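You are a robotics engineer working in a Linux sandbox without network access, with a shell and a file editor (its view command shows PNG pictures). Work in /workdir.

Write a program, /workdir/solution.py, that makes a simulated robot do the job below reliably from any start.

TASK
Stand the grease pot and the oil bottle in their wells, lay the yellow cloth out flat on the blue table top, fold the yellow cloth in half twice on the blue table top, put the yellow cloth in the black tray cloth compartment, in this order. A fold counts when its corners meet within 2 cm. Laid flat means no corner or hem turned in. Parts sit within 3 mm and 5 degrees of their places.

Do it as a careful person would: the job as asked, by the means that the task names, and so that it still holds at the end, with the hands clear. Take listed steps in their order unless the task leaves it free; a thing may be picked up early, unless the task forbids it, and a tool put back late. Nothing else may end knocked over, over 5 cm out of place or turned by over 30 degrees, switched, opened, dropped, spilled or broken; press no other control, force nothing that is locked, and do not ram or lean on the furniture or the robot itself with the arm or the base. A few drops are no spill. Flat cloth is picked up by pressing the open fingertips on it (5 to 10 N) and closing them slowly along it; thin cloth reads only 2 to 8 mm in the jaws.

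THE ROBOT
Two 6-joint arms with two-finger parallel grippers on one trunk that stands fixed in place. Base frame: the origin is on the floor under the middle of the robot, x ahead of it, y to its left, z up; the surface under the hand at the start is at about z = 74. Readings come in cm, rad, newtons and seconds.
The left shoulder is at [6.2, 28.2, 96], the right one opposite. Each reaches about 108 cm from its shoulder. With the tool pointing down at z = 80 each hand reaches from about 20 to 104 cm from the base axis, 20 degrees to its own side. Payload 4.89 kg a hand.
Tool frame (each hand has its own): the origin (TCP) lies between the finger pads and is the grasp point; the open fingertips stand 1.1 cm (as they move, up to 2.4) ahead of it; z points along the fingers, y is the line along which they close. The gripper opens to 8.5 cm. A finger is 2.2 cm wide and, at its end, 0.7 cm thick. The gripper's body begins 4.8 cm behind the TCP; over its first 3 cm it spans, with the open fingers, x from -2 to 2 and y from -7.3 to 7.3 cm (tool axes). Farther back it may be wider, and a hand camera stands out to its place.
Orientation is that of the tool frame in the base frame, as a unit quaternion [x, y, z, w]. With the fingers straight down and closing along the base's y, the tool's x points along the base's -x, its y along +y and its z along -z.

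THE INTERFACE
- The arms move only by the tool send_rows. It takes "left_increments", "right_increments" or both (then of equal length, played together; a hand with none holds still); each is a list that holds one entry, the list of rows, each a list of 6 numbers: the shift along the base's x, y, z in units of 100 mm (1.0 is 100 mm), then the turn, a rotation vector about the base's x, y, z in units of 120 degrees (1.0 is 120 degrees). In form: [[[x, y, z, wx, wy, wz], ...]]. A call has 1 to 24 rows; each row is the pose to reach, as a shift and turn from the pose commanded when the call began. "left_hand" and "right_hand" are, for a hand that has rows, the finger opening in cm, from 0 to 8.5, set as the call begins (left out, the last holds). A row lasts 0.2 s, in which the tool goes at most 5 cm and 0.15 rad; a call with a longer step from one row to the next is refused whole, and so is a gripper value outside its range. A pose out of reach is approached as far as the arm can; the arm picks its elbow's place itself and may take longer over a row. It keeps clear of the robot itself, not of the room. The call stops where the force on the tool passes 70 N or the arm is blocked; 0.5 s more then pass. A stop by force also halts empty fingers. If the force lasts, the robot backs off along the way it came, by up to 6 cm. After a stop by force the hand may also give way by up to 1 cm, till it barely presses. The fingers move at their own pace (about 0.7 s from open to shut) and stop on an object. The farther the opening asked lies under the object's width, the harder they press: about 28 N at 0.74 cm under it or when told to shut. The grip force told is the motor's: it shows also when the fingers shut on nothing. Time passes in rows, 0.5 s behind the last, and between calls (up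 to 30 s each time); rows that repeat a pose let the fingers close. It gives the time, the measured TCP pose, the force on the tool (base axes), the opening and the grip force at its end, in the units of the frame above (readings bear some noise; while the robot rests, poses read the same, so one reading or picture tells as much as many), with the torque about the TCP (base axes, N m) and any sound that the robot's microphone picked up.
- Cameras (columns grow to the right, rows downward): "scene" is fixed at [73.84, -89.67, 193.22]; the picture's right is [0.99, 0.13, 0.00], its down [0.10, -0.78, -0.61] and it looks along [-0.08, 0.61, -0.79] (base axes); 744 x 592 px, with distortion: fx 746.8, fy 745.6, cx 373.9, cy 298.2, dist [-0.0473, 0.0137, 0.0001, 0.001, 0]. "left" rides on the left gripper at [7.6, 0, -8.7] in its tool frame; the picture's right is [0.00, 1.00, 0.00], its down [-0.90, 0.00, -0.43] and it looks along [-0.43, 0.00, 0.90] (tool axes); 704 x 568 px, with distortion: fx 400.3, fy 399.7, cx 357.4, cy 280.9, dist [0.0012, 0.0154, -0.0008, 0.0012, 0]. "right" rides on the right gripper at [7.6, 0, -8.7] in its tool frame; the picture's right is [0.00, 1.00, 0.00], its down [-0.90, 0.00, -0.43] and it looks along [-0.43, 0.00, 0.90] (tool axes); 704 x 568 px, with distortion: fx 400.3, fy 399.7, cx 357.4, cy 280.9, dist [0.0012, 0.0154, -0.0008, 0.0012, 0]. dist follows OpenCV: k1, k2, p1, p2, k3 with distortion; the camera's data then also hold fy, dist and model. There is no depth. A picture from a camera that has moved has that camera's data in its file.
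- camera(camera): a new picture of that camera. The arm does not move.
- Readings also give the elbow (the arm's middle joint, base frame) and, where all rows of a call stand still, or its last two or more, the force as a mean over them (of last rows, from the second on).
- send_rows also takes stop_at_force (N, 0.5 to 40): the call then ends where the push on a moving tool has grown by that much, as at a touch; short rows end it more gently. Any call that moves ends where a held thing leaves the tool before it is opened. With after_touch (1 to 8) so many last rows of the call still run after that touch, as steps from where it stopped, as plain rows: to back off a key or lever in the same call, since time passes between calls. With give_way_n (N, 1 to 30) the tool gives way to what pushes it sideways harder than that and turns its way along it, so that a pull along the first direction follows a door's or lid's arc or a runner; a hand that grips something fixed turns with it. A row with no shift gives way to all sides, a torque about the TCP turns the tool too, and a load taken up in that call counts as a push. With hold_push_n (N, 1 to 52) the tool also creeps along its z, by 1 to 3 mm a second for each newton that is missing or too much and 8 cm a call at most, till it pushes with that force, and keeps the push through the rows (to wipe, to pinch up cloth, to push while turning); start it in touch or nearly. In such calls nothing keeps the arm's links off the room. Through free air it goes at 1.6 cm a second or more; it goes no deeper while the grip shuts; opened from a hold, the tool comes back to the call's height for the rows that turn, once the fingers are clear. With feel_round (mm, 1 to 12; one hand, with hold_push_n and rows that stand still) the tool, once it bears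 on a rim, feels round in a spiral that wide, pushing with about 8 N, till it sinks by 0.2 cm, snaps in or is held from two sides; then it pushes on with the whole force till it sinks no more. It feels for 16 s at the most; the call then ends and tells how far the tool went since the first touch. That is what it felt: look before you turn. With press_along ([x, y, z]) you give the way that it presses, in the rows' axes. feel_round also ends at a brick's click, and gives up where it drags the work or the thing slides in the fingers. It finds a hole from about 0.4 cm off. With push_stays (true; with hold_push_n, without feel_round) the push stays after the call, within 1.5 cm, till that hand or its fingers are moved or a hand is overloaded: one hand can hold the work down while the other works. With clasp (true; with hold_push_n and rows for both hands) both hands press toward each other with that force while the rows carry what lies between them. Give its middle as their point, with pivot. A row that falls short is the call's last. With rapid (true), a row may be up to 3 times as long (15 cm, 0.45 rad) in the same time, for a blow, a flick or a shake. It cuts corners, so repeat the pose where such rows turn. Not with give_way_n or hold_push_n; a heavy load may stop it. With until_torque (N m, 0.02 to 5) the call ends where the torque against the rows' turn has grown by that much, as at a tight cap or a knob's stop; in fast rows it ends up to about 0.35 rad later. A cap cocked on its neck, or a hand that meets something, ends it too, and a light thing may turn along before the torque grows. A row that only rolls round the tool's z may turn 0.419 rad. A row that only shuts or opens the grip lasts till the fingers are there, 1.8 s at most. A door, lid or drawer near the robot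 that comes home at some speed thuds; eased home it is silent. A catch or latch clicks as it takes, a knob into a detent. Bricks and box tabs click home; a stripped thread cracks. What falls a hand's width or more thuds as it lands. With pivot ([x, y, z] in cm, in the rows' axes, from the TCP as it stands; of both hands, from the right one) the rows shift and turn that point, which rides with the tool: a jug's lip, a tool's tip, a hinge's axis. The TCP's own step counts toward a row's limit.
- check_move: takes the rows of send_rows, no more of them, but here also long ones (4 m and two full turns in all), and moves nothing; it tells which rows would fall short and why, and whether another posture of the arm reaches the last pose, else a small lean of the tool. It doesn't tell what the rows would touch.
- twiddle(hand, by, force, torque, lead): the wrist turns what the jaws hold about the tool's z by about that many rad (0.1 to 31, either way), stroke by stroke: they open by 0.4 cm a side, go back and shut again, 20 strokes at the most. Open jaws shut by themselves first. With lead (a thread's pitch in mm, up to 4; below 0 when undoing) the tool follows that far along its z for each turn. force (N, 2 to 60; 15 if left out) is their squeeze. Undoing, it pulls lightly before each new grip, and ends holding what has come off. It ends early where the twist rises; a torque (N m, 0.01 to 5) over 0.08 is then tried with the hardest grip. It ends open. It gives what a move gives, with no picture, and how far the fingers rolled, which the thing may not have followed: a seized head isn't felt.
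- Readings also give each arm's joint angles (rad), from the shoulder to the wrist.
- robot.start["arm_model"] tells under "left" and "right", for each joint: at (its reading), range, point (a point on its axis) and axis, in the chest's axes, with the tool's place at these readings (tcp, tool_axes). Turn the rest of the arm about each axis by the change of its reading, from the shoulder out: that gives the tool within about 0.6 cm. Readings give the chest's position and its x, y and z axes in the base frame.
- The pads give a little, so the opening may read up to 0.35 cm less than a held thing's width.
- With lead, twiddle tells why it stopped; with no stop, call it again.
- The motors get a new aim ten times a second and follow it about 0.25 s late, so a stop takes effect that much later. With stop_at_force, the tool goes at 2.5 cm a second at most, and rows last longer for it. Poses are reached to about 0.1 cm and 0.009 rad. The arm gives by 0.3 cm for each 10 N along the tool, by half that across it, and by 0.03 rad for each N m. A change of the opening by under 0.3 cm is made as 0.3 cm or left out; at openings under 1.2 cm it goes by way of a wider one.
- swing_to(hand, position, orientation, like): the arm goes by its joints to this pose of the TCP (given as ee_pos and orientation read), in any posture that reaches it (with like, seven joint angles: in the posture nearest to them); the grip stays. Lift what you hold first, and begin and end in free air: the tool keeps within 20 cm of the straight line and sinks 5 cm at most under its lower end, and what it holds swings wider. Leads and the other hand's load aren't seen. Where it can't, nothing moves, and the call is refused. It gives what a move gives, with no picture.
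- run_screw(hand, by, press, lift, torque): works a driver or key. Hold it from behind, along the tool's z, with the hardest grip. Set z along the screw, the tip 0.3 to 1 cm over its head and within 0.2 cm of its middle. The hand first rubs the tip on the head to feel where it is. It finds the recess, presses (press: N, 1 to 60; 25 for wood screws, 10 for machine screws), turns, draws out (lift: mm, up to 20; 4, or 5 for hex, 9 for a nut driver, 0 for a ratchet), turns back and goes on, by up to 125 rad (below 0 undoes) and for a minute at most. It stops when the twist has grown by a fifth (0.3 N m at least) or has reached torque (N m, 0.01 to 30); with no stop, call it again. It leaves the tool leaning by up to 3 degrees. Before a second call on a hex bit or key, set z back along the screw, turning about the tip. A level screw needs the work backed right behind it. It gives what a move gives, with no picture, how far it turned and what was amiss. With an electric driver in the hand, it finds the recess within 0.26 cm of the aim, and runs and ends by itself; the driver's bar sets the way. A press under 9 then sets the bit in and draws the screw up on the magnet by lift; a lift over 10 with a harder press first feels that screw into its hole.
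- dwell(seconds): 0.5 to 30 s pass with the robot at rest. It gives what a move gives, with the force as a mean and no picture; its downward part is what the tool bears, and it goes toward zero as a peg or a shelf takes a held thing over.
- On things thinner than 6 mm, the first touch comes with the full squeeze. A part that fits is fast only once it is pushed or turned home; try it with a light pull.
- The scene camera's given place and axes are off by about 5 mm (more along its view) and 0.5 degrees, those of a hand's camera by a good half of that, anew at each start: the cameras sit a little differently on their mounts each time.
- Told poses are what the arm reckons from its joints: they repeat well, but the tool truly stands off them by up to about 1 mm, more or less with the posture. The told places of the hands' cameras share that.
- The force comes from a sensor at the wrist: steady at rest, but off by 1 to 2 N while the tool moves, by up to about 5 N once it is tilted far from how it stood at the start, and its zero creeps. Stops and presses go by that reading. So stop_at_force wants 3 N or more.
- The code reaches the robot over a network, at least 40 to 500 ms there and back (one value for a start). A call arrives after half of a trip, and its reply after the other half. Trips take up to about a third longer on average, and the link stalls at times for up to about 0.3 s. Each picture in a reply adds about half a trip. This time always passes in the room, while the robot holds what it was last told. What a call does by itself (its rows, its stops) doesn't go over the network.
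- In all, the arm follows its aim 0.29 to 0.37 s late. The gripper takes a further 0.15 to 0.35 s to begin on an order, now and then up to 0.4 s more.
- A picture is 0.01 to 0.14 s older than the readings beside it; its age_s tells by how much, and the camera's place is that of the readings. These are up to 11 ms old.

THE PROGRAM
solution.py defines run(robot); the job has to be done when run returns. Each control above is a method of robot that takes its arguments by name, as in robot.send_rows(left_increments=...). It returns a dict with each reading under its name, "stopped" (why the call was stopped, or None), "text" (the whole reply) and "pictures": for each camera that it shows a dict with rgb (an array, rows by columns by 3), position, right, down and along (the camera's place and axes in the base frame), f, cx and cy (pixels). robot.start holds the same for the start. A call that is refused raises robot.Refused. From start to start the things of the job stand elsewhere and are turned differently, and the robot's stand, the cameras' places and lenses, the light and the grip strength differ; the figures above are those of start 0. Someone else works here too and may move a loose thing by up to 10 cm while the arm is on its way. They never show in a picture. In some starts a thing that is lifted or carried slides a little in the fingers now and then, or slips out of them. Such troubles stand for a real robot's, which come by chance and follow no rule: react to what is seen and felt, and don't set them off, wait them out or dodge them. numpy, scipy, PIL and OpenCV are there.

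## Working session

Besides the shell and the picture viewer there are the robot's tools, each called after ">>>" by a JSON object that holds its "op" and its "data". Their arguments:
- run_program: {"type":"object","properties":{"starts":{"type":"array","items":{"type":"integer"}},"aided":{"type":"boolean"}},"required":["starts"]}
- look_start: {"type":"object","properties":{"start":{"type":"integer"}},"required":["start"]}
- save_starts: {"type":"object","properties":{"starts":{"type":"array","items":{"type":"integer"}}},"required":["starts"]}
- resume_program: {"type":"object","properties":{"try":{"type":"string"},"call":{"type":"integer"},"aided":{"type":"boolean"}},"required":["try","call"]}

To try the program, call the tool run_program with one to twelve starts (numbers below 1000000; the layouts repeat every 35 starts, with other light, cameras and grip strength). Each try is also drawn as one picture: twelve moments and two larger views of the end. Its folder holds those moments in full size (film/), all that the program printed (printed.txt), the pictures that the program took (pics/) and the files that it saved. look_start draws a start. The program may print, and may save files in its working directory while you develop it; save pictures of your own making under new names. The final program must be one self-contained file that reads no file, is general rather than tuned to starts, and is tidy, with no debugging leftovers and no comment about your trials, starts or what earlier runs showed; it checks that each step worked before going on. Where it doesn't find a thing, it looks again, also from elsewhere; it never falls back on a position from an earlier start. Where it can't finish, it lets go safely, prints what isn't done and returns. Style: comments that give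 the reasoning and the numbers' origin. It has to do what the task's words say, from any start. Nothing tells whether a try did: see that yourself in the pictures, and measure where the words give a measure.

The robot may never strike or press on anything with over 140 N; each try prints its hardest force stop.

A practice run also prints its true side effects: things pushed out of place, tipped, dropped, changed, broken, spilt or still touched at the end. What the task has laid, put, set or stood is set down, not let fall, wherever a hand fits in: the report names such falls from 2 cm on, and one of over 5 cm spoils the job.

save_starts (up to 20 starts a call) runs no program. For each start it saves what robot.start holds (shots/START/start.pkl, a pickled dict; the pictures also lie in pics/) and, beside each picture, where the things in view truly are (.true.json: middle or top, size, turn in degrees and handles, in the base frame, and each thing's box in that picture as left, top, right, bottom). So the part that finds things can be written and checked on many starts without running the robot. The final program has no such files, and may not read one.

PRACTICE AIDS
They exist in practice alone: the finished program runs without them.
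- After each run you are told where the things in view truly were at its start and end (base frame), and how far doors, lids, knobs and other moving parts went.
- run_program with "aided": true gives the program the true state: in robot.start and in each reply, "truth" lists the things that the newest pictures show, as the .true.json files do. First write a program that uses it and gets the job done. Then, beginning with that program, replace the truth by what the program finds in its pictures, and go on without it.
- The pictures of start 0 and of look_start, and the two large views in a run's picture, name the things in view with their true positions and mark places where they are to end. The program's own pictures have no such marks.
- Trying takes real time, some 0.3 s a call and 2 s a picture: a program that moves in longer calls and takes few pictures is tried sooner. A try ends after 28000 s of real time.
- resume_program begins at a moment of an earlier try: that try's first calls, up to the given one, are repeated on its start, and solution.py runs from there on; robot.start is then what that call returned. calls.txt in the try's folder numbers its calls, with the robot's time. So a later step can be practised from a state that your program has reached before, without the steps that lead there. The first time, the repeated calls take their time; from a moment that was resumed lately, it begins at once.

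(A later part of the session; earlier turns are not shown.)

View /workdir/tmp/m.jpg

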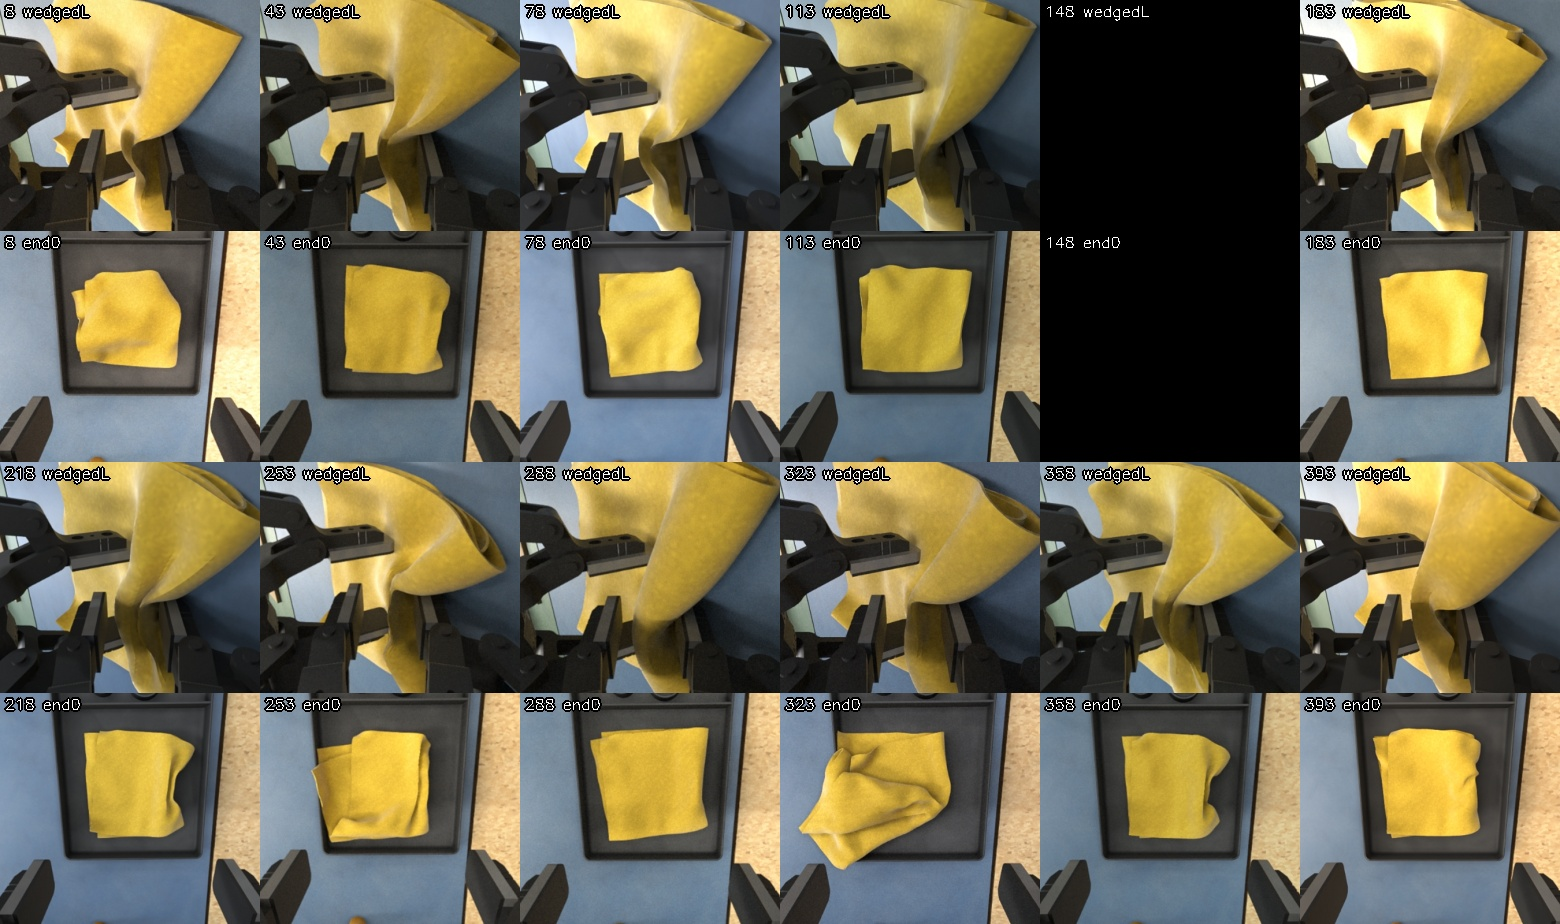

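```bash
cd /workdir; ls dev tools; wc -l dev/*.py; cat dev/a_core.py dev/dbg.py
```

```text
dev:
a_core.py
dbg.py
e1.py
e10.py
e11.py
e12.py
e13.py
e14.py
e15.py
e2.py
e3.py
e4.py
e5.py
e6.py
e7.py
e8.py
e9.py
explib.py
r1.py
x_common.py
x_more.py
x_vis.py

tools:
grid.py
mock.py
mont.py
pk.py
rows.py
st.py
  239 dev/a_core.py
   39 dev/dbg.py
   32 dev/e1.py
   38 dev/e10.py
   37 dev/e11.py
   43 dev/e12.py
   47 dev/e13.py
   22 dev/e14.py
   10 dev/e15.py
   29 dev/e2.py
   15 dev/e3.py
   25 dev/e4.py
   15 dev/e5.py
   49 dev/e6.py
   98 dev/e7.py
   42 dev/e8.py
   59 dev/e9.py
   74 dev/explib.py
    5 dev/r1.py
  212 dev/x_common.py
   62 dev/x_more.py
   19 dev/x_vis.py
 1211 total
import itertools

import cv2
import numpy as np
from scipy.optimize import least_squares
from scipy.spatial.transform import Rotation

HANDS = ("left", "right")
SIDE = {"left": 1.0, "right": -1.0}
UP = np.array([0.0, 0.0, 1.0])


class Trouble(Exception):
    """A step cannot be finished; the message says why."""


# ---------------------------------------------------------------------------
# Geometry. Lengths are in cm and angles in rad, in the base frame.
# A hand's pose is [x, y, z, yaw, lean x, lean y]: the place of the shut
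# fingertips, the turn about the vertical, and the way in which the fingers
# lean off the vertical, times the angle. At yaw 0 the jaws close along y and
# the hand's camera is on the robot's side of the fingers.
# ---------------------------------------------------------------------------

TIP = 2.45  # shut fingertips ahead of the TCP (robot data; a touch reads the same)
FINGERS_DOWN = np.diag([-1.0, 1.0, -1.0])


def unit(v):
    return np.asarray(v, float) / max(np.linalg.norm(v), 1e-9)


def dist(a, b):
    return float(np.linalg.norm(np.subtract(a, b)))


def heading(v):
    return float(np.arctan2(v[1], v[0]))


def towards(angle):
    return np.array([np.cos(angle), np.sin(angle)])


def left_of(v):
    return np.array([-v[1], v[0]])


def wrap(angle, period=2 * np.pi):
    return (angle + period / 2) % period - period / 2


def pose(xy, z, yaw=0.0, lean=(0.0, 0.0)):
    return np.array([xy[0], xy[1], z, yaw, lean[0], lean[1]], float)


def raised(p, by):
    return p + [0, 0, by, 0, 0, 0]


def axes_of(p):
    """The tool's axes at pose p, as columns."""
    lean = cv2.Rodrigues(np.array([p[5], -p[4], 0.0]))[0]
    return lean @ cv2.Rodrigues(UP * p[3])[0] @ FINGERS_DOWN


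def tcp_of(p):
    return p[:3] - TIP * axes_of(p)[:, 2]


def between(a, b, count):
    """count poses from a (left out) to b."""
    return [a + (b - a) * k / count for k in range(1, count + 1)]


# ---------------------------------------------------------------------------
# The arms' shape, to choose poses that are in reach and clear of each other,
# the table and the wall. The lengths are those of robot.start["arm_model"].
# ---------------------------------------------------------------------------

ARM_FOOT = np.array([6.0, 42.0, 96.0])  # left arm's first axis, at shoulder height
SHOULDER_IN, WRIST_IN = 13.8, 13.3      # offsets out of the arm's plane
UPPER_ARM, FOREARM, WRIST_LINK, WRIST_TO_TCP = 42.5, 39.2, 10.0, 24.2
LONGEST = 80.0     # of 81.7 stretched out; beyond it the elbow has to race
ROLL_LIMIT = 2.9   # the last joint ends at 3.05


class Arm:
    """One arm's posture (elbow up, as it starts) with its hand at pose p."""

    def __init__(self, hand, p):
        side, tool = SIDE[hand], axes_of(p)
        foot = ARM_FOOT * [1, side, 1]
        tcp = p[:3] - TIP * tool[:, 2]
        wrist = tcp - WRIST_TO_TCP * tool[:, 2]
        span = max(dist(wrist[:2], foot[:2]), WRIST_IN + 1)
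        self.bearing = heading(wrist - foot) + side * np.arcsin(WRIST_IN / span)
        ahead = np.append(towards(self.bearing), 0)
        across = np.append(left_of(ahead), 0)
        link = unit(np.cross(tool[:, 2], across))
        inner = wrist - WRIST_LINK * link
        outer = inner + side * WRIST_IN * across
        self.stretch = dist(outer, foot)
        cosine = (UPPER_ARM**2 + self.stretch**2 - FOREARM**2) / (2 * UPPER_ARM * self.stretch)
        rise = np.arctan2(outer[2] - foot[2], (outer - foot) @ ahead) + np.arccos(np.clip(cosine, -1, 1))
        elbow = foot + UPPER_ARM * (np.cos(rise) * ahead + np.sin(rise) * UP)
        inwards = -side * SHOULDER_IN * across
        self.fits = 22 < self.stretch <= LONGEST and abs(p[3] - self.bearing) < ROLL_LIMIT

        def on_tool(x, y, z):
            return tcp + tool @ [x, y, z]

        # Rods (from, to, radius); the joints' housings overhang by about 2 cm.
        self.rods = [
            (foot + inwards, elbow + inwards, 6.5),
            (elbow, outer, 5.0),
            (outer + 2 * side * across, inner, 5.0),
            (inner - 2 * link, wrist, 5.0),
            (wrist - 2 * tool[:, 2], on_tool(0, 0, -10), 4.5),
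            (on_tool(0, 0, -11), on_tool(7.6, 0, -9.7), 2.8),  # camera
            (on_tool(0, -5, -6), on_tool(0, 5, -6), 2.3),      # knuckles
        ]

    def balls(self):
        """The rods as rows of (x, y, z, radius)."""
        rows = []
        for a, b, radius in self.rods:
            along = np.linspace(0, 1, int(dist(a, b) / 4) + 2)[:, None]
            rows.append(np.column_stack([a + along * (b - a), np.full(len(along), radius)]))
        return np.vstack(rows)


def clearance(left, right):
    """The least gap between the two arms at these poses."""
    a, b = Arm("left", left).balls(), Arm("right", right).balls()
    gaps = np.linalg.norm(a[:, None, :3] - b[None, :, :3], axis=2) - a[:, None, 3] - b[None, :, 3]
    return float(gaps.min())


def within_reach(hand, p, along=None, most=1.0):
    """p, leaning outwards by as little as brings it into reach.

    A lean pulls the wrist back towards the shoulder. With along (a unit
    vector), the fingers lean only along that line.
    """
    outwards = unit(p[:2] - ARM_FOOT[:2] * [1, SIDE[hand]])
    way = outwards if along is None else along * np.sign(along @ outwards)
    for angle in np.arange(0, most + 0.01, 0.04):
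        leaning = p + np.r_[0, 0, 0, 0, angle * way]
        if Arm(hand, leaning).stretch <= LONGEST - 0.5:
            break
    return leaning


# ---------------------------------------------------------------------------
# Moving and feeling
# ---------------------------------------------------------------------------

ROW_TURN = 0.13  # rad in a row, of the 0.15 allowed
OPEN = 8.5


class Body:
    """The robot's controls, in terms of poses."""

    def __init__(self, robot):
        self.robot = robot
        self.readings = robot.start

    def at(self, hand):
        tool = Rotation.from_quat(self.readings[hand + "_orientation"]).as_matrix()
        fingers = tool[:, 2]
        lean = unit(fingers[:2]) * np.arccos(np.clip(-fingers[2], -1, 1))
        upright = cv2.Rodrigues(np.array([-lean[1], lean[0], 0.0]))[0] @ tool
        tip = np.array(self.readings[hand + "_ee_pos"]) + TIP * fingers
        p = pose(tip, tip[2], heading(-upright[:, 0]), lean)
        bearing = Arm(hand, p).bearing
        p[3] = bearing + wrap(p[3] - bearing)  # the side on which the last joint stands
        return p

    def gap(self, hand):
        return self.readings[hand + "_finger_gap"]

    def force(self, hand):
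        return np.array(self.readings[hand + "_contact_force"])

    def send(self, rows, jaws=None, **options):
        for hand, hand_rows in rows.items():
            options[hand + "_increments"] = [hand_rows]
            if jaws and hand in jaws:
                options[hand + "_hand"] = float(np.clip(jaws[hand], 0, OPEN))
        self.readings = self.robot.send_rows(**options)

    def stay(self, hands, rows=1, jaws=None, **options):
        self.send({hand: [[0.0] * 6] * rows for hand in hands}, jaws, **options)

    def set_jaws(self, jaws):
        self.stay(list(jaws), 1, jaws)

    def follow(self, paths, speed=4.5, jaws=None, **options):
        """Takes each hand through its poses (equally many for both), at speed cm a row.

        Tells whether the hands arrived without a stop.
        """
        paths = {hand: np.array([self.at(hand), *poses]) for hand, poses in paths.items()}
        costs = []
        for path in paths.values():
            steps = np.diff(path, axis=0)
            turns = np.linalg.norm(steps[:, 3:], axis=1)
            shifts = np.linalg.norm(steps[:, :3], axis=1) + TIP * np.linalg.norm(steps[:, 4:], axis=1)
            costs.append(np.maximum(shifts / speed, turns / ROW_TURN))
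        marks = np.r_[0, np.cumsum(np.max(costs, axis=0) + 1e-6)]
        count = int(np.ceil(marks[-1]))
        samples = np.linspace(0, marks[-1], count + 1)[1:]
        for part in np.array_split(samples, int(np.ceil(count / 24))):
            rows, goals = {}, {}
            for hand, path in paths.items():
                now = self.at(hand)
                poses = np.column_stack([np.interp(part, marks, column) for column in path.T])
                rows[hand] = [self.row(now, p) for p in poses]
                goals[hand] = poses[-1]
            self.send(rows, jaws, **options)
            short = any(dist(self.at(hand)[:3], goal[:3]) > 1.0 or abs(self.at(hand)[3] - goal[3]) > 0.1
                        for hand, goal in goals.items())
            if self.readings["stopped"] or short:
                return False
        return True

    def move(self, goals, speed=4.5, jaws=None, **options):
        return self.follow({hand: [p] for hand, p in goals.items()}, speed, jaws, **options)

    @staticmethod
    def row(start, goal):
        """A row of send_rows: its units are 10 cm and 120 degrees."""
        turn = Rotation.from_matrix(axes_of(goal) @ axes_of(start).T).as_rotvec()
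        return [*map(float, (tcp_of(goal) - tcp_of(start)) / 10), *map(float, turn / np.radians(120))]

    def picture(self, camera):
        return self.robot.camera(camera=camera)["pictures"][camera]
# ---- development only -------------------------------------------------------
import os, pickle, time
_T0 = time.time(); _N = [0]; TRUTH = {}
def START(): return int(os.getcwd().split('start')[-1].split('_')[0])
def _remember(reply):
    for t in reply.get('truth') or []: TRUTH[t['name']] = t
def cloth_truth():
    c = TRUTH.get('yellow cloth')
    return None if c is None else (c['own_corners'], c['lies_open'], c['top_z'])
def corner_gaps():
    c = np.array(TRUTH['yellow cloth']['own_corners'])
    return {f'{i}{j}': round(dist(c[i], c[j]), 1) for i in range(4) for j in range(i + 1, 4)}
_LOG = open('log.txt', 'w')
def log(*a): print(*a, file=_LOG, flush=True)
_print = print
def print(*a, **k):
    if 'file' not in k: _print(*a, file=_LOG, flush=True)
    _print(*a, **k)
_send, _picture = Body.send, Body.picture
def send(self, rows, jaws=None, **options):
    _send(self, rows, jaws, **options)
    L = self.readings; _N[0] += 1
    s = ' | '.join(f"{h[0]} {np.round(self.at(h), 2).tolist()} F{L[h+'_contact_force']} g{L[h+'_finger_gap']}/{L[h+'_grasp_force']}" for h in rows)
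    log(f"   #{_N[0]} [{time.time()-_T0:5.0f}] t={L['time_s']} n={len(next(iter(rows.values())))} {jaws or ''} {options or ''} {s}", (L['stopped'] or '')[:110])
    extra = [l for l in L['text'].split('\n') if not l.startswith(('time_s', 'left_', 'right_', 'chest', 'left joints', 'right joints', 'truth')) and l.strip() and l != L['stopped']]
    extra = [l for l in extra if not l.startswith('stops so far')]
    if extra: log('      TEXT:', ' / '.join(extra)[:500])
def picture(self, camera, tag=''):
    r = self.robot.camera(camera=camera); _N[0] += 1
    TRUTH.pop('yellow cloth', None); _remember(r)
    P = r['pictures'][camera]
    rec = dict(pic={k: v for k, v in P.items() if k != 'rgb'}, png=cv2.imencode('.png', np.asarray(P['rgb'], np.uint8))[1], truth=r.get('truth'), reply={k: v for k, v in self.readings.items() if k not in ('pictures', 'truth', 'text')})
    if not tag:
        import inspect
        tag = '-'.join(f.function for f in inspect.stack()[1:4] if f.function not in ('view', 'run', '<module>', '<dictcomp>', '<listcomp>'))
    pickle.dump(rec, open(f'p{_N[0]:03d}_{camera}_{tag}.pkl', 'wb'))
    log(f'   #{_N[0]} PIC {camera} {tag}', cloth_truth() or '')
    return P
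Body.send, Body.picture = send, picture
```

```bash
cd /workdir; cat dev/x_common.py dev/x_vis.py dev/x_more.py dev/e15.py; cat dev/r1.py
```

```text
Z = 74.0
PARK = {'left': pose((35, 42), 105, 0.3), 'right': pose((35, -42), 105, -0.3)}
X = np.array([1.0, 0])
def own():
    return np.array(TRUTH['yellow cloth']['own_corners'])
def look(b, h, xy, tag, z=108, multi=True):
    o = 'left' if h == 'right' else 'right'
    offs = [(0, 0), (0, -12), (0, 12), (-12, 0)] if multi else [(0, 0)]
    for k, (dx, dy) in enumerate(offs):
        b.move({h: within_reach(h, pose((xy[0] + 2 + dx, xy[1] + dy), z, 0, (-0.2 - dx / 60, 0))), o: PARK[o]}, jaws={h: OPEN})
        b.picture(h, tag + str(k))
def pinch(b, G, gap=3.0, push=6, pics=False, mode=0):
    b.move({h: raised(p, 12) for h, p in G.items()}, jaws={h: gap for h in G})
    for h in G: b.picture(h, 'hover')
    b.move({h: raised(p, 1.0) for h, p in G.items()})
    b.move({h: raised(p, -1) for h, p in G.items()}, speed=0.5, stop_at_force=4)
    if len(G) > 1: b.stay(list(G), 2, hold_push_n=push)
    if mode == 0:
        b.stay(list(G), 3, {h: 0 for h in G}, hold_push_n=push)
    elif mode == 1:
        b.stay(list(G), 3, {h: 1.3 for h in G}, hold_push_n=push)
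        b.stay(list(G), 1, {h: 0 for h in G})
    else:
        b.stay(list(G), 1, {h: 0 for h in G})
    log('  pinch', mode, [(b.gap(h), b.readings[h + '_grasp_force'], b.force(h)[2]) for h in G], b.readings['time_s'])
    if pics:
        for h in G: b.picture(h, 'pinched')
def closing(v, prefer):
    "yaw at which the jaws close along v, nearest to prefer"
    return prefer + wrap(heading(v) - np.pi / 2 - prefer, np.pi)
def spread(b, P, C, bulk, W, x_end, mode=0, drag=38, lean=0.3, height=1.0, press=False, flap=0, gap=3.0):
    "P: two points, C: their inward directions"
    best = None
    for order in ((0, 1), (1, 0)):
        e = unit(P[order[0]] - P[order[1]]); th = wrap(np.pi / 2 - heading(e))
        n = left_of(e) * np.sign(left_of(e) @ (bulk - P[0]))
        for flips in itertools.product((-1, 0, 1), repeat=2):
            G = {}; Y = {}; cost = abs(th); ok = True
            for h, k, f in zip(HANDS, order, flips):
                y0 = closing(C[k], 0) + f * np.pi
                G[h] = within_reach(h, pose(P[k], Z, y0), along=towards(y0), most=0.5)
                Y[h] = y0 + wrap(heading(n) - heading(C[k])) + th
                a = Arm(h, G[h]); a2 = Arm(h, pose((x_end, W + SIDE[h] * 14), Z, Y[h]))
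                ok &= a.fits and abs(Y[h] - a2.bearing) < 2.8
                cost += 0.3 * abs(y0 - a.bearing) + 0.5 * abs(Y[h] + SIDE[h] * 1.57) + 3 * np.linalg.norm(G[h][4:])
            if ok and clearance(G['left'], G['right']) > 1.5 and (best is None or cost < best[0]): best = cost, G, Y, th
    cost, G, Y, th = best
    pinch(b, G, gap=gap, mode=mode)
    L, R = b.at('left'), b.at('right')
    d = dist(L[:2], R[:2]); mid = (L[:2] + R[:2]) / 2
    def both(x, z, w, lean=0.0):
        return {h: within_reach(h, pose((x, W + SIDE[h] * w / 2), z, Y[h], (lean, 0)), along=X) for h in HANDS}
    xs = x_end + drag
    path = {h: [] for h in HANDS}
    for t in np.linspace(0, 1, 9)[1:]:
        s = np.clip((t - 0.25) / 0.75, 0, 1)
        m = mid + s * (np.array([xs - 8, W]) - mid); e = towards(np.pi / 2 - th * (1 - s))
        for h in HANDS:
            path[h].append(within_reach(h, pose(m + SIDE[h] * e * (d - 2 * min(1, 4 * t)) / 2, Z + 36 * min(1, t * 1.6), G[h][3] + s * (Y[h] - G[h][3]))))
    b.follow(path, speed=3)
    b.move(both(xs - 8, Z + 36, 44), speed=0.5, stop_at_force=4)
    w = dist(b.at('left')[:2], b.at('right')[:2]); log('  TAUT', round(w, 1), round(d, 1), [b.gap(h) for h in HANDS])
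    b.picture('scene', 'taut')
    w -= 0.8
    b.move(both(xs, Z + 33, w), speed=2)
    Q = [both(xs - 5, Z + 27, w, 0.1), both(x_end + 6, Z + 4, w, lean), both(x_end, Z + height, w, lean)]
    if flap: Q = Q[:1] + [both(x_end + 2, Z + flap + 3, w, 0), both(x_end - 1, Z + flap + 0.7, w - 0.5, -0.3), both(x_end, Z + 0.5 * flap + 0.4, w - 1.0, -0.3), both(x_end + 0.3, Z + 0.25, w - 1.2, 0)]
    b.follow({h: [p[h] for p in Q] for h in HANDS}, speed=2.5)
    if flap: b.stay(HANDS, 2, hold_push_n=3)
    R = {h: b.at(h) for h in HANDS}
    b.set_jaws({h: gap for h in HANDS})
    b.move({h: raised(R[h], 6) for h in HANDS}); b.picture('right', 'released'); log('REL', own().tolist())
    if press:
        b.move({h: pose(R[h][:2], Z + 3, R[h][3]) for h in HANDS}, jaws={h: 0 for h in HANDS})
        b.move({h: pose(R[h][:2], Z - 0.5, R[h][3]) for h in HANDS}, speed=0.5, stop_at_force=4)
        b.move({h: raised(R[h], 6) for h in HANDS}); b.picture('right', 'pressed'); log('PRESSED', own().tolist())
    b.move({h: raised(R[h], 15) for h in HANDS})
    return w
def table():
    return np.array(TRUTH['black tray']['centre'][:2]) + [16, -23.5] if 'black tray' in TRUTH else np.array(TRUTH['blue table top']['top'][:2])
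def tips(idx):
    "for corners idx: height and how far each is short of the place where the flat cloth would have it"
    c = own(); out = []
    for k in idx:
        nb = [j for j in ((k + 1) % 4, (k + 3) % 4) if j not in idx][0]
        out.append((round(c[k, 2] - 74.1, 1), round(dist(c[k, :2], c[nb, :2]), 1)))
    return out, round(dist(c[idx[0], :2], c[idx[1], :2]), 1), TRUTH['yellow cloth']['lies_open']
def relay(b, W, x_end, far=True, gap=2.2, depth=1.7, side=1.4, height=1.0, lean=0.3, slack=0.8, iron=0):
    c = own(); order = np.argsort(c[:, 0]); idx = list(order[2:] if far else order[:2])
    idx.sort(key=lambda k: -c[k, 1]); m = c[:, :2].mean(0)
    e = unit(c[idx[0], :2] - c[idx[1], :2]); n = left_of(e) * np.sign(left_of(e) @ (m - c[idx[0], :2]))
    G = {}
    for h, k in zip(HANDS, idx):
        y = closing(n, -SIDE[h] * 1.57)
        G[h] = pose(c[k, :2] - SIDE[h] * side * e + (depth - gap / 2) * n, Z, y)
    pinch(b, G, gap=gap, mode=2, push=5)
    d = dist(G['left'][:2], G['right'][:2])
    def both(x, z, w, lean=0.0):
        return {h: within_reach(h, pose((x, W + SIDE[h] * w / 2), z, -SIDE[h] * 1.57, (lean, 0)), along=X) for h in HANDS}
    w = d - slack; xs = x_end + 38; x0 = G['left'][0]
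    Q = [both(x0 + n[0] * 3, Z + 8, w), both(x0 + n[0] * 8, Z + 25, w), both(xs - 3, Z + 35, w), both(xs, Z + 33, w)]
    b.follow({h: [p[h] for p in Q] for h in HANDS}, speed=3)
    Q = [both(xs - 5, Z + 27, w, 0.15), both(x_end + 6, Z + 3 + height, w, lean), both(x_end, Z + height, w, lean)]
    if flap: Q = Q[:1] + [both(x_end + 2, Z + flap + 3, w, 0), both(x_end - 1, Z + flap + 0.7, w - 0.5, -0.3), both(x_end, Z + 0.5 * flap + 0.4, w - 1.0, -0.3), both(x_end + 0.3, Z + 0.25, w - 1.2, 0)]
    b.follow({h: [p[h] for p in Q] for h in HANDS}, speed=2.5)
    if flap: b.stay(HANDS, 2, hold_push_n=3)
    b.picture('right', 'held'); print('  held', tips(idx))
    P = {h: b.at(h) for h in HANDS}
    b.set_jaws({h: 2.0 for h in HANDS})
    b.follow({h: [P[h] + [-3, 0, 0.7, 0, 0, 0], P[h] + [-3, 0, 5, 0, 0, 0], pose(P[h][:2] + [2, 0], Z + 7, P[h][3])] for h in HANDS}, speed=2)
    for h in HANDS: b.picture(h, 'released')
    print('  released', tips(idx))
    c = own()
    if iron:
        b.set_jaws({h: 0 for h in HANDS})
        paths = {}
        for h, k in zip(HANDS, idx):
            q = c[k, :2]; y = -SIDE[h] * 1.57
            if iron == 1:   # level stroke outwards, just over the cloth
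                a = q + [4, -SIDE[h] * 0.9]; z = q + [-2.5, -SIDE[h] * 0.9]
                paths[h] = [pose(a, Z + 3, y), pose(a, Z + 0.35, y), pose(z, Z + 0.35, y), pose(z, Z + 4, y)]
            elif iron == 2:  # slanting down onto the tip
                a = q + [2.5, -SIDE[h] * 0.9]; z = q + [-0.4, -SIDE[h] * 0.9]
                paths[h] = [pose(a, Z + 3, y), pose(a, Z + 1.4, y), pose(z + [0.4, 0], Z + 0.5, y), pose(z, Z + 0.0, y), pose(z, Z + 0.0, y), pose(z, Z + 4, y)]
            else:  # diagonal stroke, the hands pull against each other
                a = q + [3, -SIDE[h] * 7]; z = q + [-1.2, SIDE[h] * 1.5]
                paths[h] = [pose(a, Z + 3, y), pose(a, Z + 0.3, y), pose(z, Z + 0.3, y), pose(z, Z + 4, y)]
        b.move({h: p[0] for h, p in paths.items()})
        b.follow({h: p[1:] for h, p in paths.items()}, speed=0.7)
        b.move({h: pose(c[k, :2], Z + 7, -SIDE[h] * 1.57) for h, k in zip(HANDS, idx)}, jaws={h: 3 for h in HANDS})
        for h in HANDS: b.picture(h, 'ironed')
        print('  ironed', iron, tips(idx), 'shift', np.round((own() - c)[[k for k in range(4) if k not in idx], 0], 1))
def first_lay(b, r=1.2, **k):
    tab = table(); W = tab[1] - 10; x_end = 46
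    c = own(); m = np.array(TRUTH['yellow cloth']['centre'][:2])
    C = [unit(m - c[k, :2]) for k in (3, 2)]; P = [c[j, :2] + r * u for j, u in zip((3, 2), C)]
    spread(b, P, C, m, W, x_end, mode=2, **k)
    look(b, 'right', (x_end + 15, W), 'first', multi=False); log('FLAT', TRUTH['yellow cloth']['lies_open'], corner_gaps(), own().tolist())
    return W
def grab(b, G, gap, push=6):
    H = list(G)
    b.move({h: raised(p, 8) for h, p in G.items()}, jaws={h: gap for h in G})
    b.move({h: raised(p, 1.5) for h, p in G.items()})
    b.move({h: raised(p, -1) for h, p in G.items()}, speed=0.5, stop_at_force=4)
    b.stay(H, 2, hold_push_n=push)
    b.stay(H, 1, {h: 0 for h in H})
    log('GRAB', [(b.gap(h), b.readings[h + '_grasp_force']) for h in H])
    return all(b.gap(h) > 0.08 for h in H)
def state(b, h, tag, xy=None):
    if xy is not None: look(b, h, xy, tag, z=98, multi=False)
    else: b.picture(h, tag)
    log('STATE', tag, corner_gaps(), own().tolist(), TRUTH['yellow cloth']['top_z'])
def put(b, n, opening=2.0, rise=0.7):
    H = list(n); P = {h: b.at(h) for h in H}
    b.set_jaws({h: opening for h in H})
    b.follow({h: [P[h] + [*(3.5 * n[h]), rise, 0, 0, 0], P[h] + [*(4 * n[h]), 8, 0, 0, 0]] for h in H}, speed=2)
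def run(robot):
    try: main(robot)
    except Exception:
        import traceback; log(traceback.format_exc()); print('EXC', traceback.format_exc()[-120:])
def frame():
    c = own()[:, :2]; o = np.argsort(c[:, 0])
    return sorted(o[:2], key=lambda k: -c[k, 1]), sorted(o[2:], key=lambda k: -c[k, 1])
def drape(b, E, d, L, lean, height, floor=Z, run=7, tag='', over=2.5):
    "E: hand -> end place; the cloth hangs L under the tips"
    P = {h: b.at(h) for h in E}
    def at(back, z, l): return {h: pose(E[h] - back * d, floor + z, P[h][3], -l * d) for h in E}
    b.move({h: pose(P[h][:2], Z + L + over, P[h][3]) for h in E}, speed=1.5)
    b.move(at(L + run, L + over, 0), speed=2); b.stay(list(E), 3)
    if tag: b.picture(list(E)[0], 'hang' + tag); stack('hang' + tag, ORDER)
    Q = [at(L + run - 2, L - 0.3, 0), at(L + run * 0.2, L - 2.5, 0.1 * lean), at(0.4 * L, 0.45 * L, 0.7 * lean), at(1.5, height + 1.2, lean), at(0, height, lean)]
    b.follow({h: [q[h] for q in Q] for h in E}, speed=1.5)

def sides():
    c = own(); D = lambda i, j: round(dist(c[i, :2], c[j, :2]), 1)
    return TRUTH['yellow cloth']['lies_open'], [D(0, 1), D(1, 2), D(2, 3), D(3, 0)], [D(0, 2), D(1, 3)], (c[:, 2] - 74.1).round(1).tolist()
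def stack(tag, order):
    c = own(); m = c.mean(0); xy = max(dist(p[:2], q[:2]) for p in c for q in c)
    log('STACK', tag, '3d', max(corner_gaps().values()), 'xy', round(xy, 1), [(c[k] - [m[0], m[1], 74.1]).round(1).tolist() for k in order])
def short(gap): return 5.7 - np.sqrt(5.7**2 - max(gap / 2 - 0.5, 0)**2)
def gather(b, G, gap, push=6, step=1.0, anchor=None, top=1.5, shut=True, last=1.5):
    "anchor: hand -> direction of the finger that stays"
    H = list(G)
    b.move({h: raised(p, 8) for h, p in G.items()}, jaws={h: gap for h in G})
    b.move({h: raised(p, top - short(gap)) for h, p in G.items()})
    b.move({h: raised(p, -1 - short(gap)) for h, p in G.items()}, speed=0.5, stop_at_force=4)
    b.stay(H, 2, hold_push_n=push)
    if step:
        n = int(np.ceil((gap - last) / step)); s = (gap - last) / n
        for k in range(n):
            g = gap - (k + 1) * s
            rows = {h: [[*(anchor[h] * s / 20 * t if anchor else (0, 0)), 0, 0, 0, 0] for t in (0.5, 1)] for h in H}
            b.send({h: [list(map(float, r)) for r in R] for h, R in rows.items()}, {h: g for h in H}, hold_push_n=push)
    if not shut: return
    b.stay(H, 1, {h: 0 for h in H})
    log('GATHER', gap, push, step, [(b.gap(h), b.readings[h + '_grasp_force']) for h in H])
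def nudge(b, h, at, by, yaw):
    p = pose(at, Z, yaw)
    b.move({h: raised(p, 6)}, jaws={h: 0}); b.move({h: raised(p, 1.8)})
    b.move({h: raised(p, -1)}, speed=0.4, stop_at_force=3)
    b.move({h: b.at(h) + [*by, 0, 0, 0, 0]}, speed=0.4)
    b.move({h: raised(b.at(h), 8)})
ORDER = [0, 1, 2, 3]
def square(b, h, d, kind, tag):
    c = own()[ORDER]; along = c[:, :2] @ d; f = -left_of(d); by = along[3] - along.min()
    if by < 0.5: return
    edge = along.min() + {'fence': -0.15, 'pin': 0.45}[kind]; lean = {'fence': 0.08, 'pin': 0.04}[kind]; gap = by + 2.0
    by = by + {'fence': 0.0, 'pin': -0.45}[kind]
    xy = (edge + gap / 2) * d + ((c[:, :2] @ f).max() + 2.5) * f
    p = pose(xy, c[:, 2].min() - 0.1, closing(d, 0), lean * d)
    gather(b, {h: p}, gap, 5, 0.6, {h: -d}, top=2.0, shut=False, last=gap - by)
    b.picture(h, 'squaring' + tag); b.move({h: raised(b.at(h), 10)}); b.picture(h, 'squared' + tag); log('SQUARE', kind, round(by, 1)); stack('sq' + tag, ORDER)
class Shot:
    def __init__(self, picture):
        self.rgb = np.asarray(picture["rgb"], np.uint8)
        self.axes = np.array([picture["right"], picture["down"], picture["along"]], float)
        self.place = np.array(picture["position"], float)
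        self.lens = np.array([[picture["f"], 0, picture["cx"]], [0, picture["fy"], picture["cy"]], [0, 0, 1]])
        self.distortion = np.array(picture["dist"], float)
        self.hue, self.colour, self.light = cv2.split(cv2.cvtColor(cv2.GaussianBlur(self.rgb, (0, 0), 0.8).astype(np.float32) / 255, cv2.COLOR_RGB2HSV))
    def on_level(self, pixels, z):
        flat = cv2.undistortPoints(np.asarray(pixels, float).reshape(-1, 1, 2), self.lens, self.distortion)[:, 0]
        rays = np.column_stack([flat, np.ones(len(flat))]) @ self.axes
        return (self.place + rays * ((z - self.place[2]) / rays[:, 2:]))[:, :2]
def outline(P, near, z=74.5):
    s = Shot(P); m = ((s.hue > 33) & (s.hue < 68) & (s.colour > 0.33) & (s.light > 0.15)).astype(np.uint8)
    cs = [s.on_level(c[:, 0], z) for c in cv2.findContours(m, cv2.RETR_EXTERNAL, cv2.CHAIN_APPROX_NONE)[0] if cv2.contourArea(c) > 3000]
    return min(cs, key=lambda c: dist(c.mean(0), near))
def edge_point(o, centre, n):
    r = o - centre; k = np.abs(r @ left_of(n)) < 1.5
    return centre + n * (r[k] @ n).max()
def fold1(b, W):
    gap, side = 3.5, 4.5
    N, F = frame(); c = own()[:, :2]; ORDER[:] = (N[0], F[0], F[1], N[1])
    M = [(c[a] + c[f]) / 2 for a, f in zip(N, F)]; e = unit(M[0] - M[1]); n = -left_of(e)
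    G = {h: pose(m - SIDE[h] * side * e, Z, closing(n, -SIDE[h] * 1.57)) for h, m in zip(HANDS, M)}
    gather(b, G, gap, 6, 0)
    drape(b, {h: G[h][:2] + 7 * n for h in HANDS}, n, 15.7 - gap / 2, 0.7, 1.5)
    put(b, {h: n for h in HANDS}, 1.4)
    look(b, 'right', (58, W), 'fold1', z=98, multi=False)
    c = own(); log('FOLD1', [(c[a] - c[f]).round(1).tolist() for a, f in zip(N, F)])
    c = own()[:, :2]; b.move({'right': PARK['right']})
    return (c[N[0]] + c[F[0]]) / 2, (c[N[1]] + c[F[1]]) / 2
def fold2(b, A, B, off=7.5, pre=4.0, shift=-0.4, push=7, lean=0.6):
    d = unit(A - B); f = -left_of(d); gap = 8; c = own()[:, :2]
    G = {'left': pose((A + B) / 2 + off * f + shift * d, Z, closing(d, 0))}
    gather(b, G, gap, push, 1.3, shut=False, last=gap - pre)
    b.move({'left': raised(b.at('left'), 1.5)}); b.set_jaws({'left': gap})
    b.move({'left': raised(G['left'], -1 - short(gap))}, speed=0.5, stop_at_force=4); b.stay(['left'], 2, hold_push_n=push)
    for g in np.linspace(gap, 1.5, 6)[1:]: b.stay(['left'], 2, {'left': g}, hold_push_n=push)
    b.set_jaws({'left': 0}); b.picture('left', 'pinched2')
    log('PULLED IN', off, [round(float((own()[k, :2] - c[k]) @ d), 1) for k in ORDER], b.gap('left'))
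    E = G['left'][:2] + 4 * d; depth = (gap + pre) / 2 - 0.3
    drape(b, {'left': E}, d, 15.7 - depth, lean, 1.6)
    put(b, {'left': d * 1.3}, 1.8)
    look(b, 'left', E - 6 * d, 'packet', z=98, multi=False); stack('fold2', ORDER); log('TOP', TRUTH['yellow cloth']['top_z'])
    return d, f
def scoop(b, h, inner, outer, yaw, share, floor=Z, thick=0.45, push=6, last=1.6):
    "share: how much of the closing the outer finger does"
    u = unit(outer - inner); gap = dist(inner, outer); tilt = lambda g: min(thick / g, 0.25)
    p = pose((inner + outer) / 2 + short(gap) * tilt(gap) * -u, floor - short(gap), yaw, -tilt(gap) * u)
    b.move({h: raised(p, 9)}, jaws={h: gap}); b.move({h: raised(p, 2.2)})
    b.move({h: raised(p, -1)}, speed=0.5, stop_at_force=4); b.stay([h], 2, hold_push_n=push)
    log('SCOOP moment', b.readings[h + '_moment'], 'z', round(b.at(h)[2] + short(gap) - floor, 2))
    for g in np.linspace(gap, last, int(np.ceil((gap - last) / 0.8)) + 1)[1:]:
        now = b.at(h); goal = pose((inner + outer) / 2 + (gap - g) * (0.5 - share) * u, now[2], yaw, -tilt(g) * u)
        b.send({h: [b.row(now, q) for q in between(now, goal, 2)]}, {h: g}, hold_push_n=push)
    b.set_jaws({h: 0}); log('SCOOPED', b.gap(h), b.readings[h + '_grasp_force'])
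def touch(b, h, p, force=4, above=2.0):
    b.move({h: raised(p, above)}); b.move({h: raised(p, -1)}, speed=0.5, stop_at_force=force)
def wedge(b, edge, d, lean=0.85, gap=3.0, depth=4.0, pin_at=6.5, pin_gap=5.0, pics=True, lift=0.0):
    "edge: middle of the nose's end, d: outwards"
    P = pose(edge - pin_at * d, Z - short(pin_gap), closing(left_of(d), heading(d)), 0.3 * d)
    def G(inside, z):  # lower finger's outer tip edge
        r = gap / 2 + 0.7; s = short(gap)
        return pose(edge - (inside + r * np.cos(lean) + s * np.sin(lean)) * d, z + r * np.sin(lean) - s * np.cos(lean), closing(d, 0), -lean * d)
    b.move({'right': raised(P, 12), 'left': G(-3, Z + 8)}, jaws={'right': pin_gap, 'left': gap})
    touch(b, 'right', P, 5, 3.0)
    touch(b, 'left', G(-1.5, Z), 3, 1.0); z = b.at('left')[2] - G(-1.5, 0)[2]; log('WEDGE z', round(z, 2), b.force('left'), b.force('right'))
    z += 0.15
    b.move({'left': G(-1.5, z)}); b.follow({'left': [G(depth / 2, z), G(depth, z + lift)]}, speed=0.5)
    if pics: b.picture('right', 'wedged'); b.picture('left', 'wedgedL'); stack('wedged', ORDER)
    b.move({'left': G(depth, z + lift) + [*(d * gap / 2 * np.cos(lean) * 0), 0, 0, 0, 0]}, jaws={'left': 1.5}); b.set_jaws({'left': 0}); log('WEDGED', b.gap('left'), b.readings['left_grasp_force'])
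    if pics: b.picture('right', 'regrip')
    b.move({'right': raised(b.at('right'), 8)}); b.move({'right': PARK['right']})
def to_tray(b, d, depth, lean=0.7, height=1.5):
    comp = table() + [-12.8, 23.5]; L = 15.7 - depth; p = b.at('left')
    b.follow({'left': [pose(p[:2] - 1.5 * d, p[2] + 4, p[3], p[4:]), pose(p[:2] - 6 * d, Z + L, p[3], 0.3 * p[4:]), pose(p[:2] - 6 * d, Z + L + 5, p[3])]}, speed=1.5)
    drape(b, {'left': comp + (L - 7.8 + 0.5) * d}, d, L, lean, height, floor=Z + 0.4, run=3, over=5, tag='3')
    b.picture('left', 'down'); stack('down', ORDER)
    p = b.at('left'); b.set_jaws({'left': 2.5}); back = np.r_[d * np.sin(lean), np.cos(lean), 0, 0, 0]
    b.follow({'left': [p + [*(1.5 * d), 0.5, 0, 0, 0], p + [*(1.5 * d), 0.5, 0, 0, 0] + 5 * back, raised(p + 7 * back, 5)]}, speed=1)
    look(b, 'left', comp, 'end', z=98, multi=False); stack('end', ORDER); log('TOP', TRUTH['yellow cloth']['top_z'], 'MARGIN', (own()[:, 1].min() - comp[1] + 10.3).round(1))
def main(robot):
    b = Body(robot); _remember(robot.start); v = (START() // 35) % 12; h = 'left'
    W = first_lay(b, r=1.2, lean=0, height=0.6, press=True); log('LAID', sides())
    if TRUTH['yellow cloth']['lies_open'] < 0.9: return
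    A, B = fold1(b, W)
    d, f = fold2(b, A, B, off=[7.5, 6.5][v % 2], push=[7, 10, 4.5][v // 2 % 3], shift=-0.55)
    if max(corner_gaps().values()) > 5: return
    o = outline(b.picture('left', 'packet'), (60, -10), 75)
    mid = (o.min(0) + o.max(0)) / 2; edge = edge_point(o, mid, d); depth = [3.4, 4.4][v // 6]
    wedge(b, edge, d, depth=depth, pin_at=depth + 2.5); to_tray(b, d, depth)
def main(robot):
    b = Body(robot); ORDER[:] = (2, 1, 0, 3); TRUTH['black tray'] = dict(centre=[48.8, 22.2])
    o = outline(b.picture('left', 'packet'), (60, -10), 75); stack('fold2', ORDER); d = np.array([0, 1.0])
    mid = (o.min(0) + o.max(0)) / 2; edge = edge_point(o, mid, d); log('EDGE', edge, mid)
    wedge(b, edge, d); to_tray(b, d, 4.0)
```

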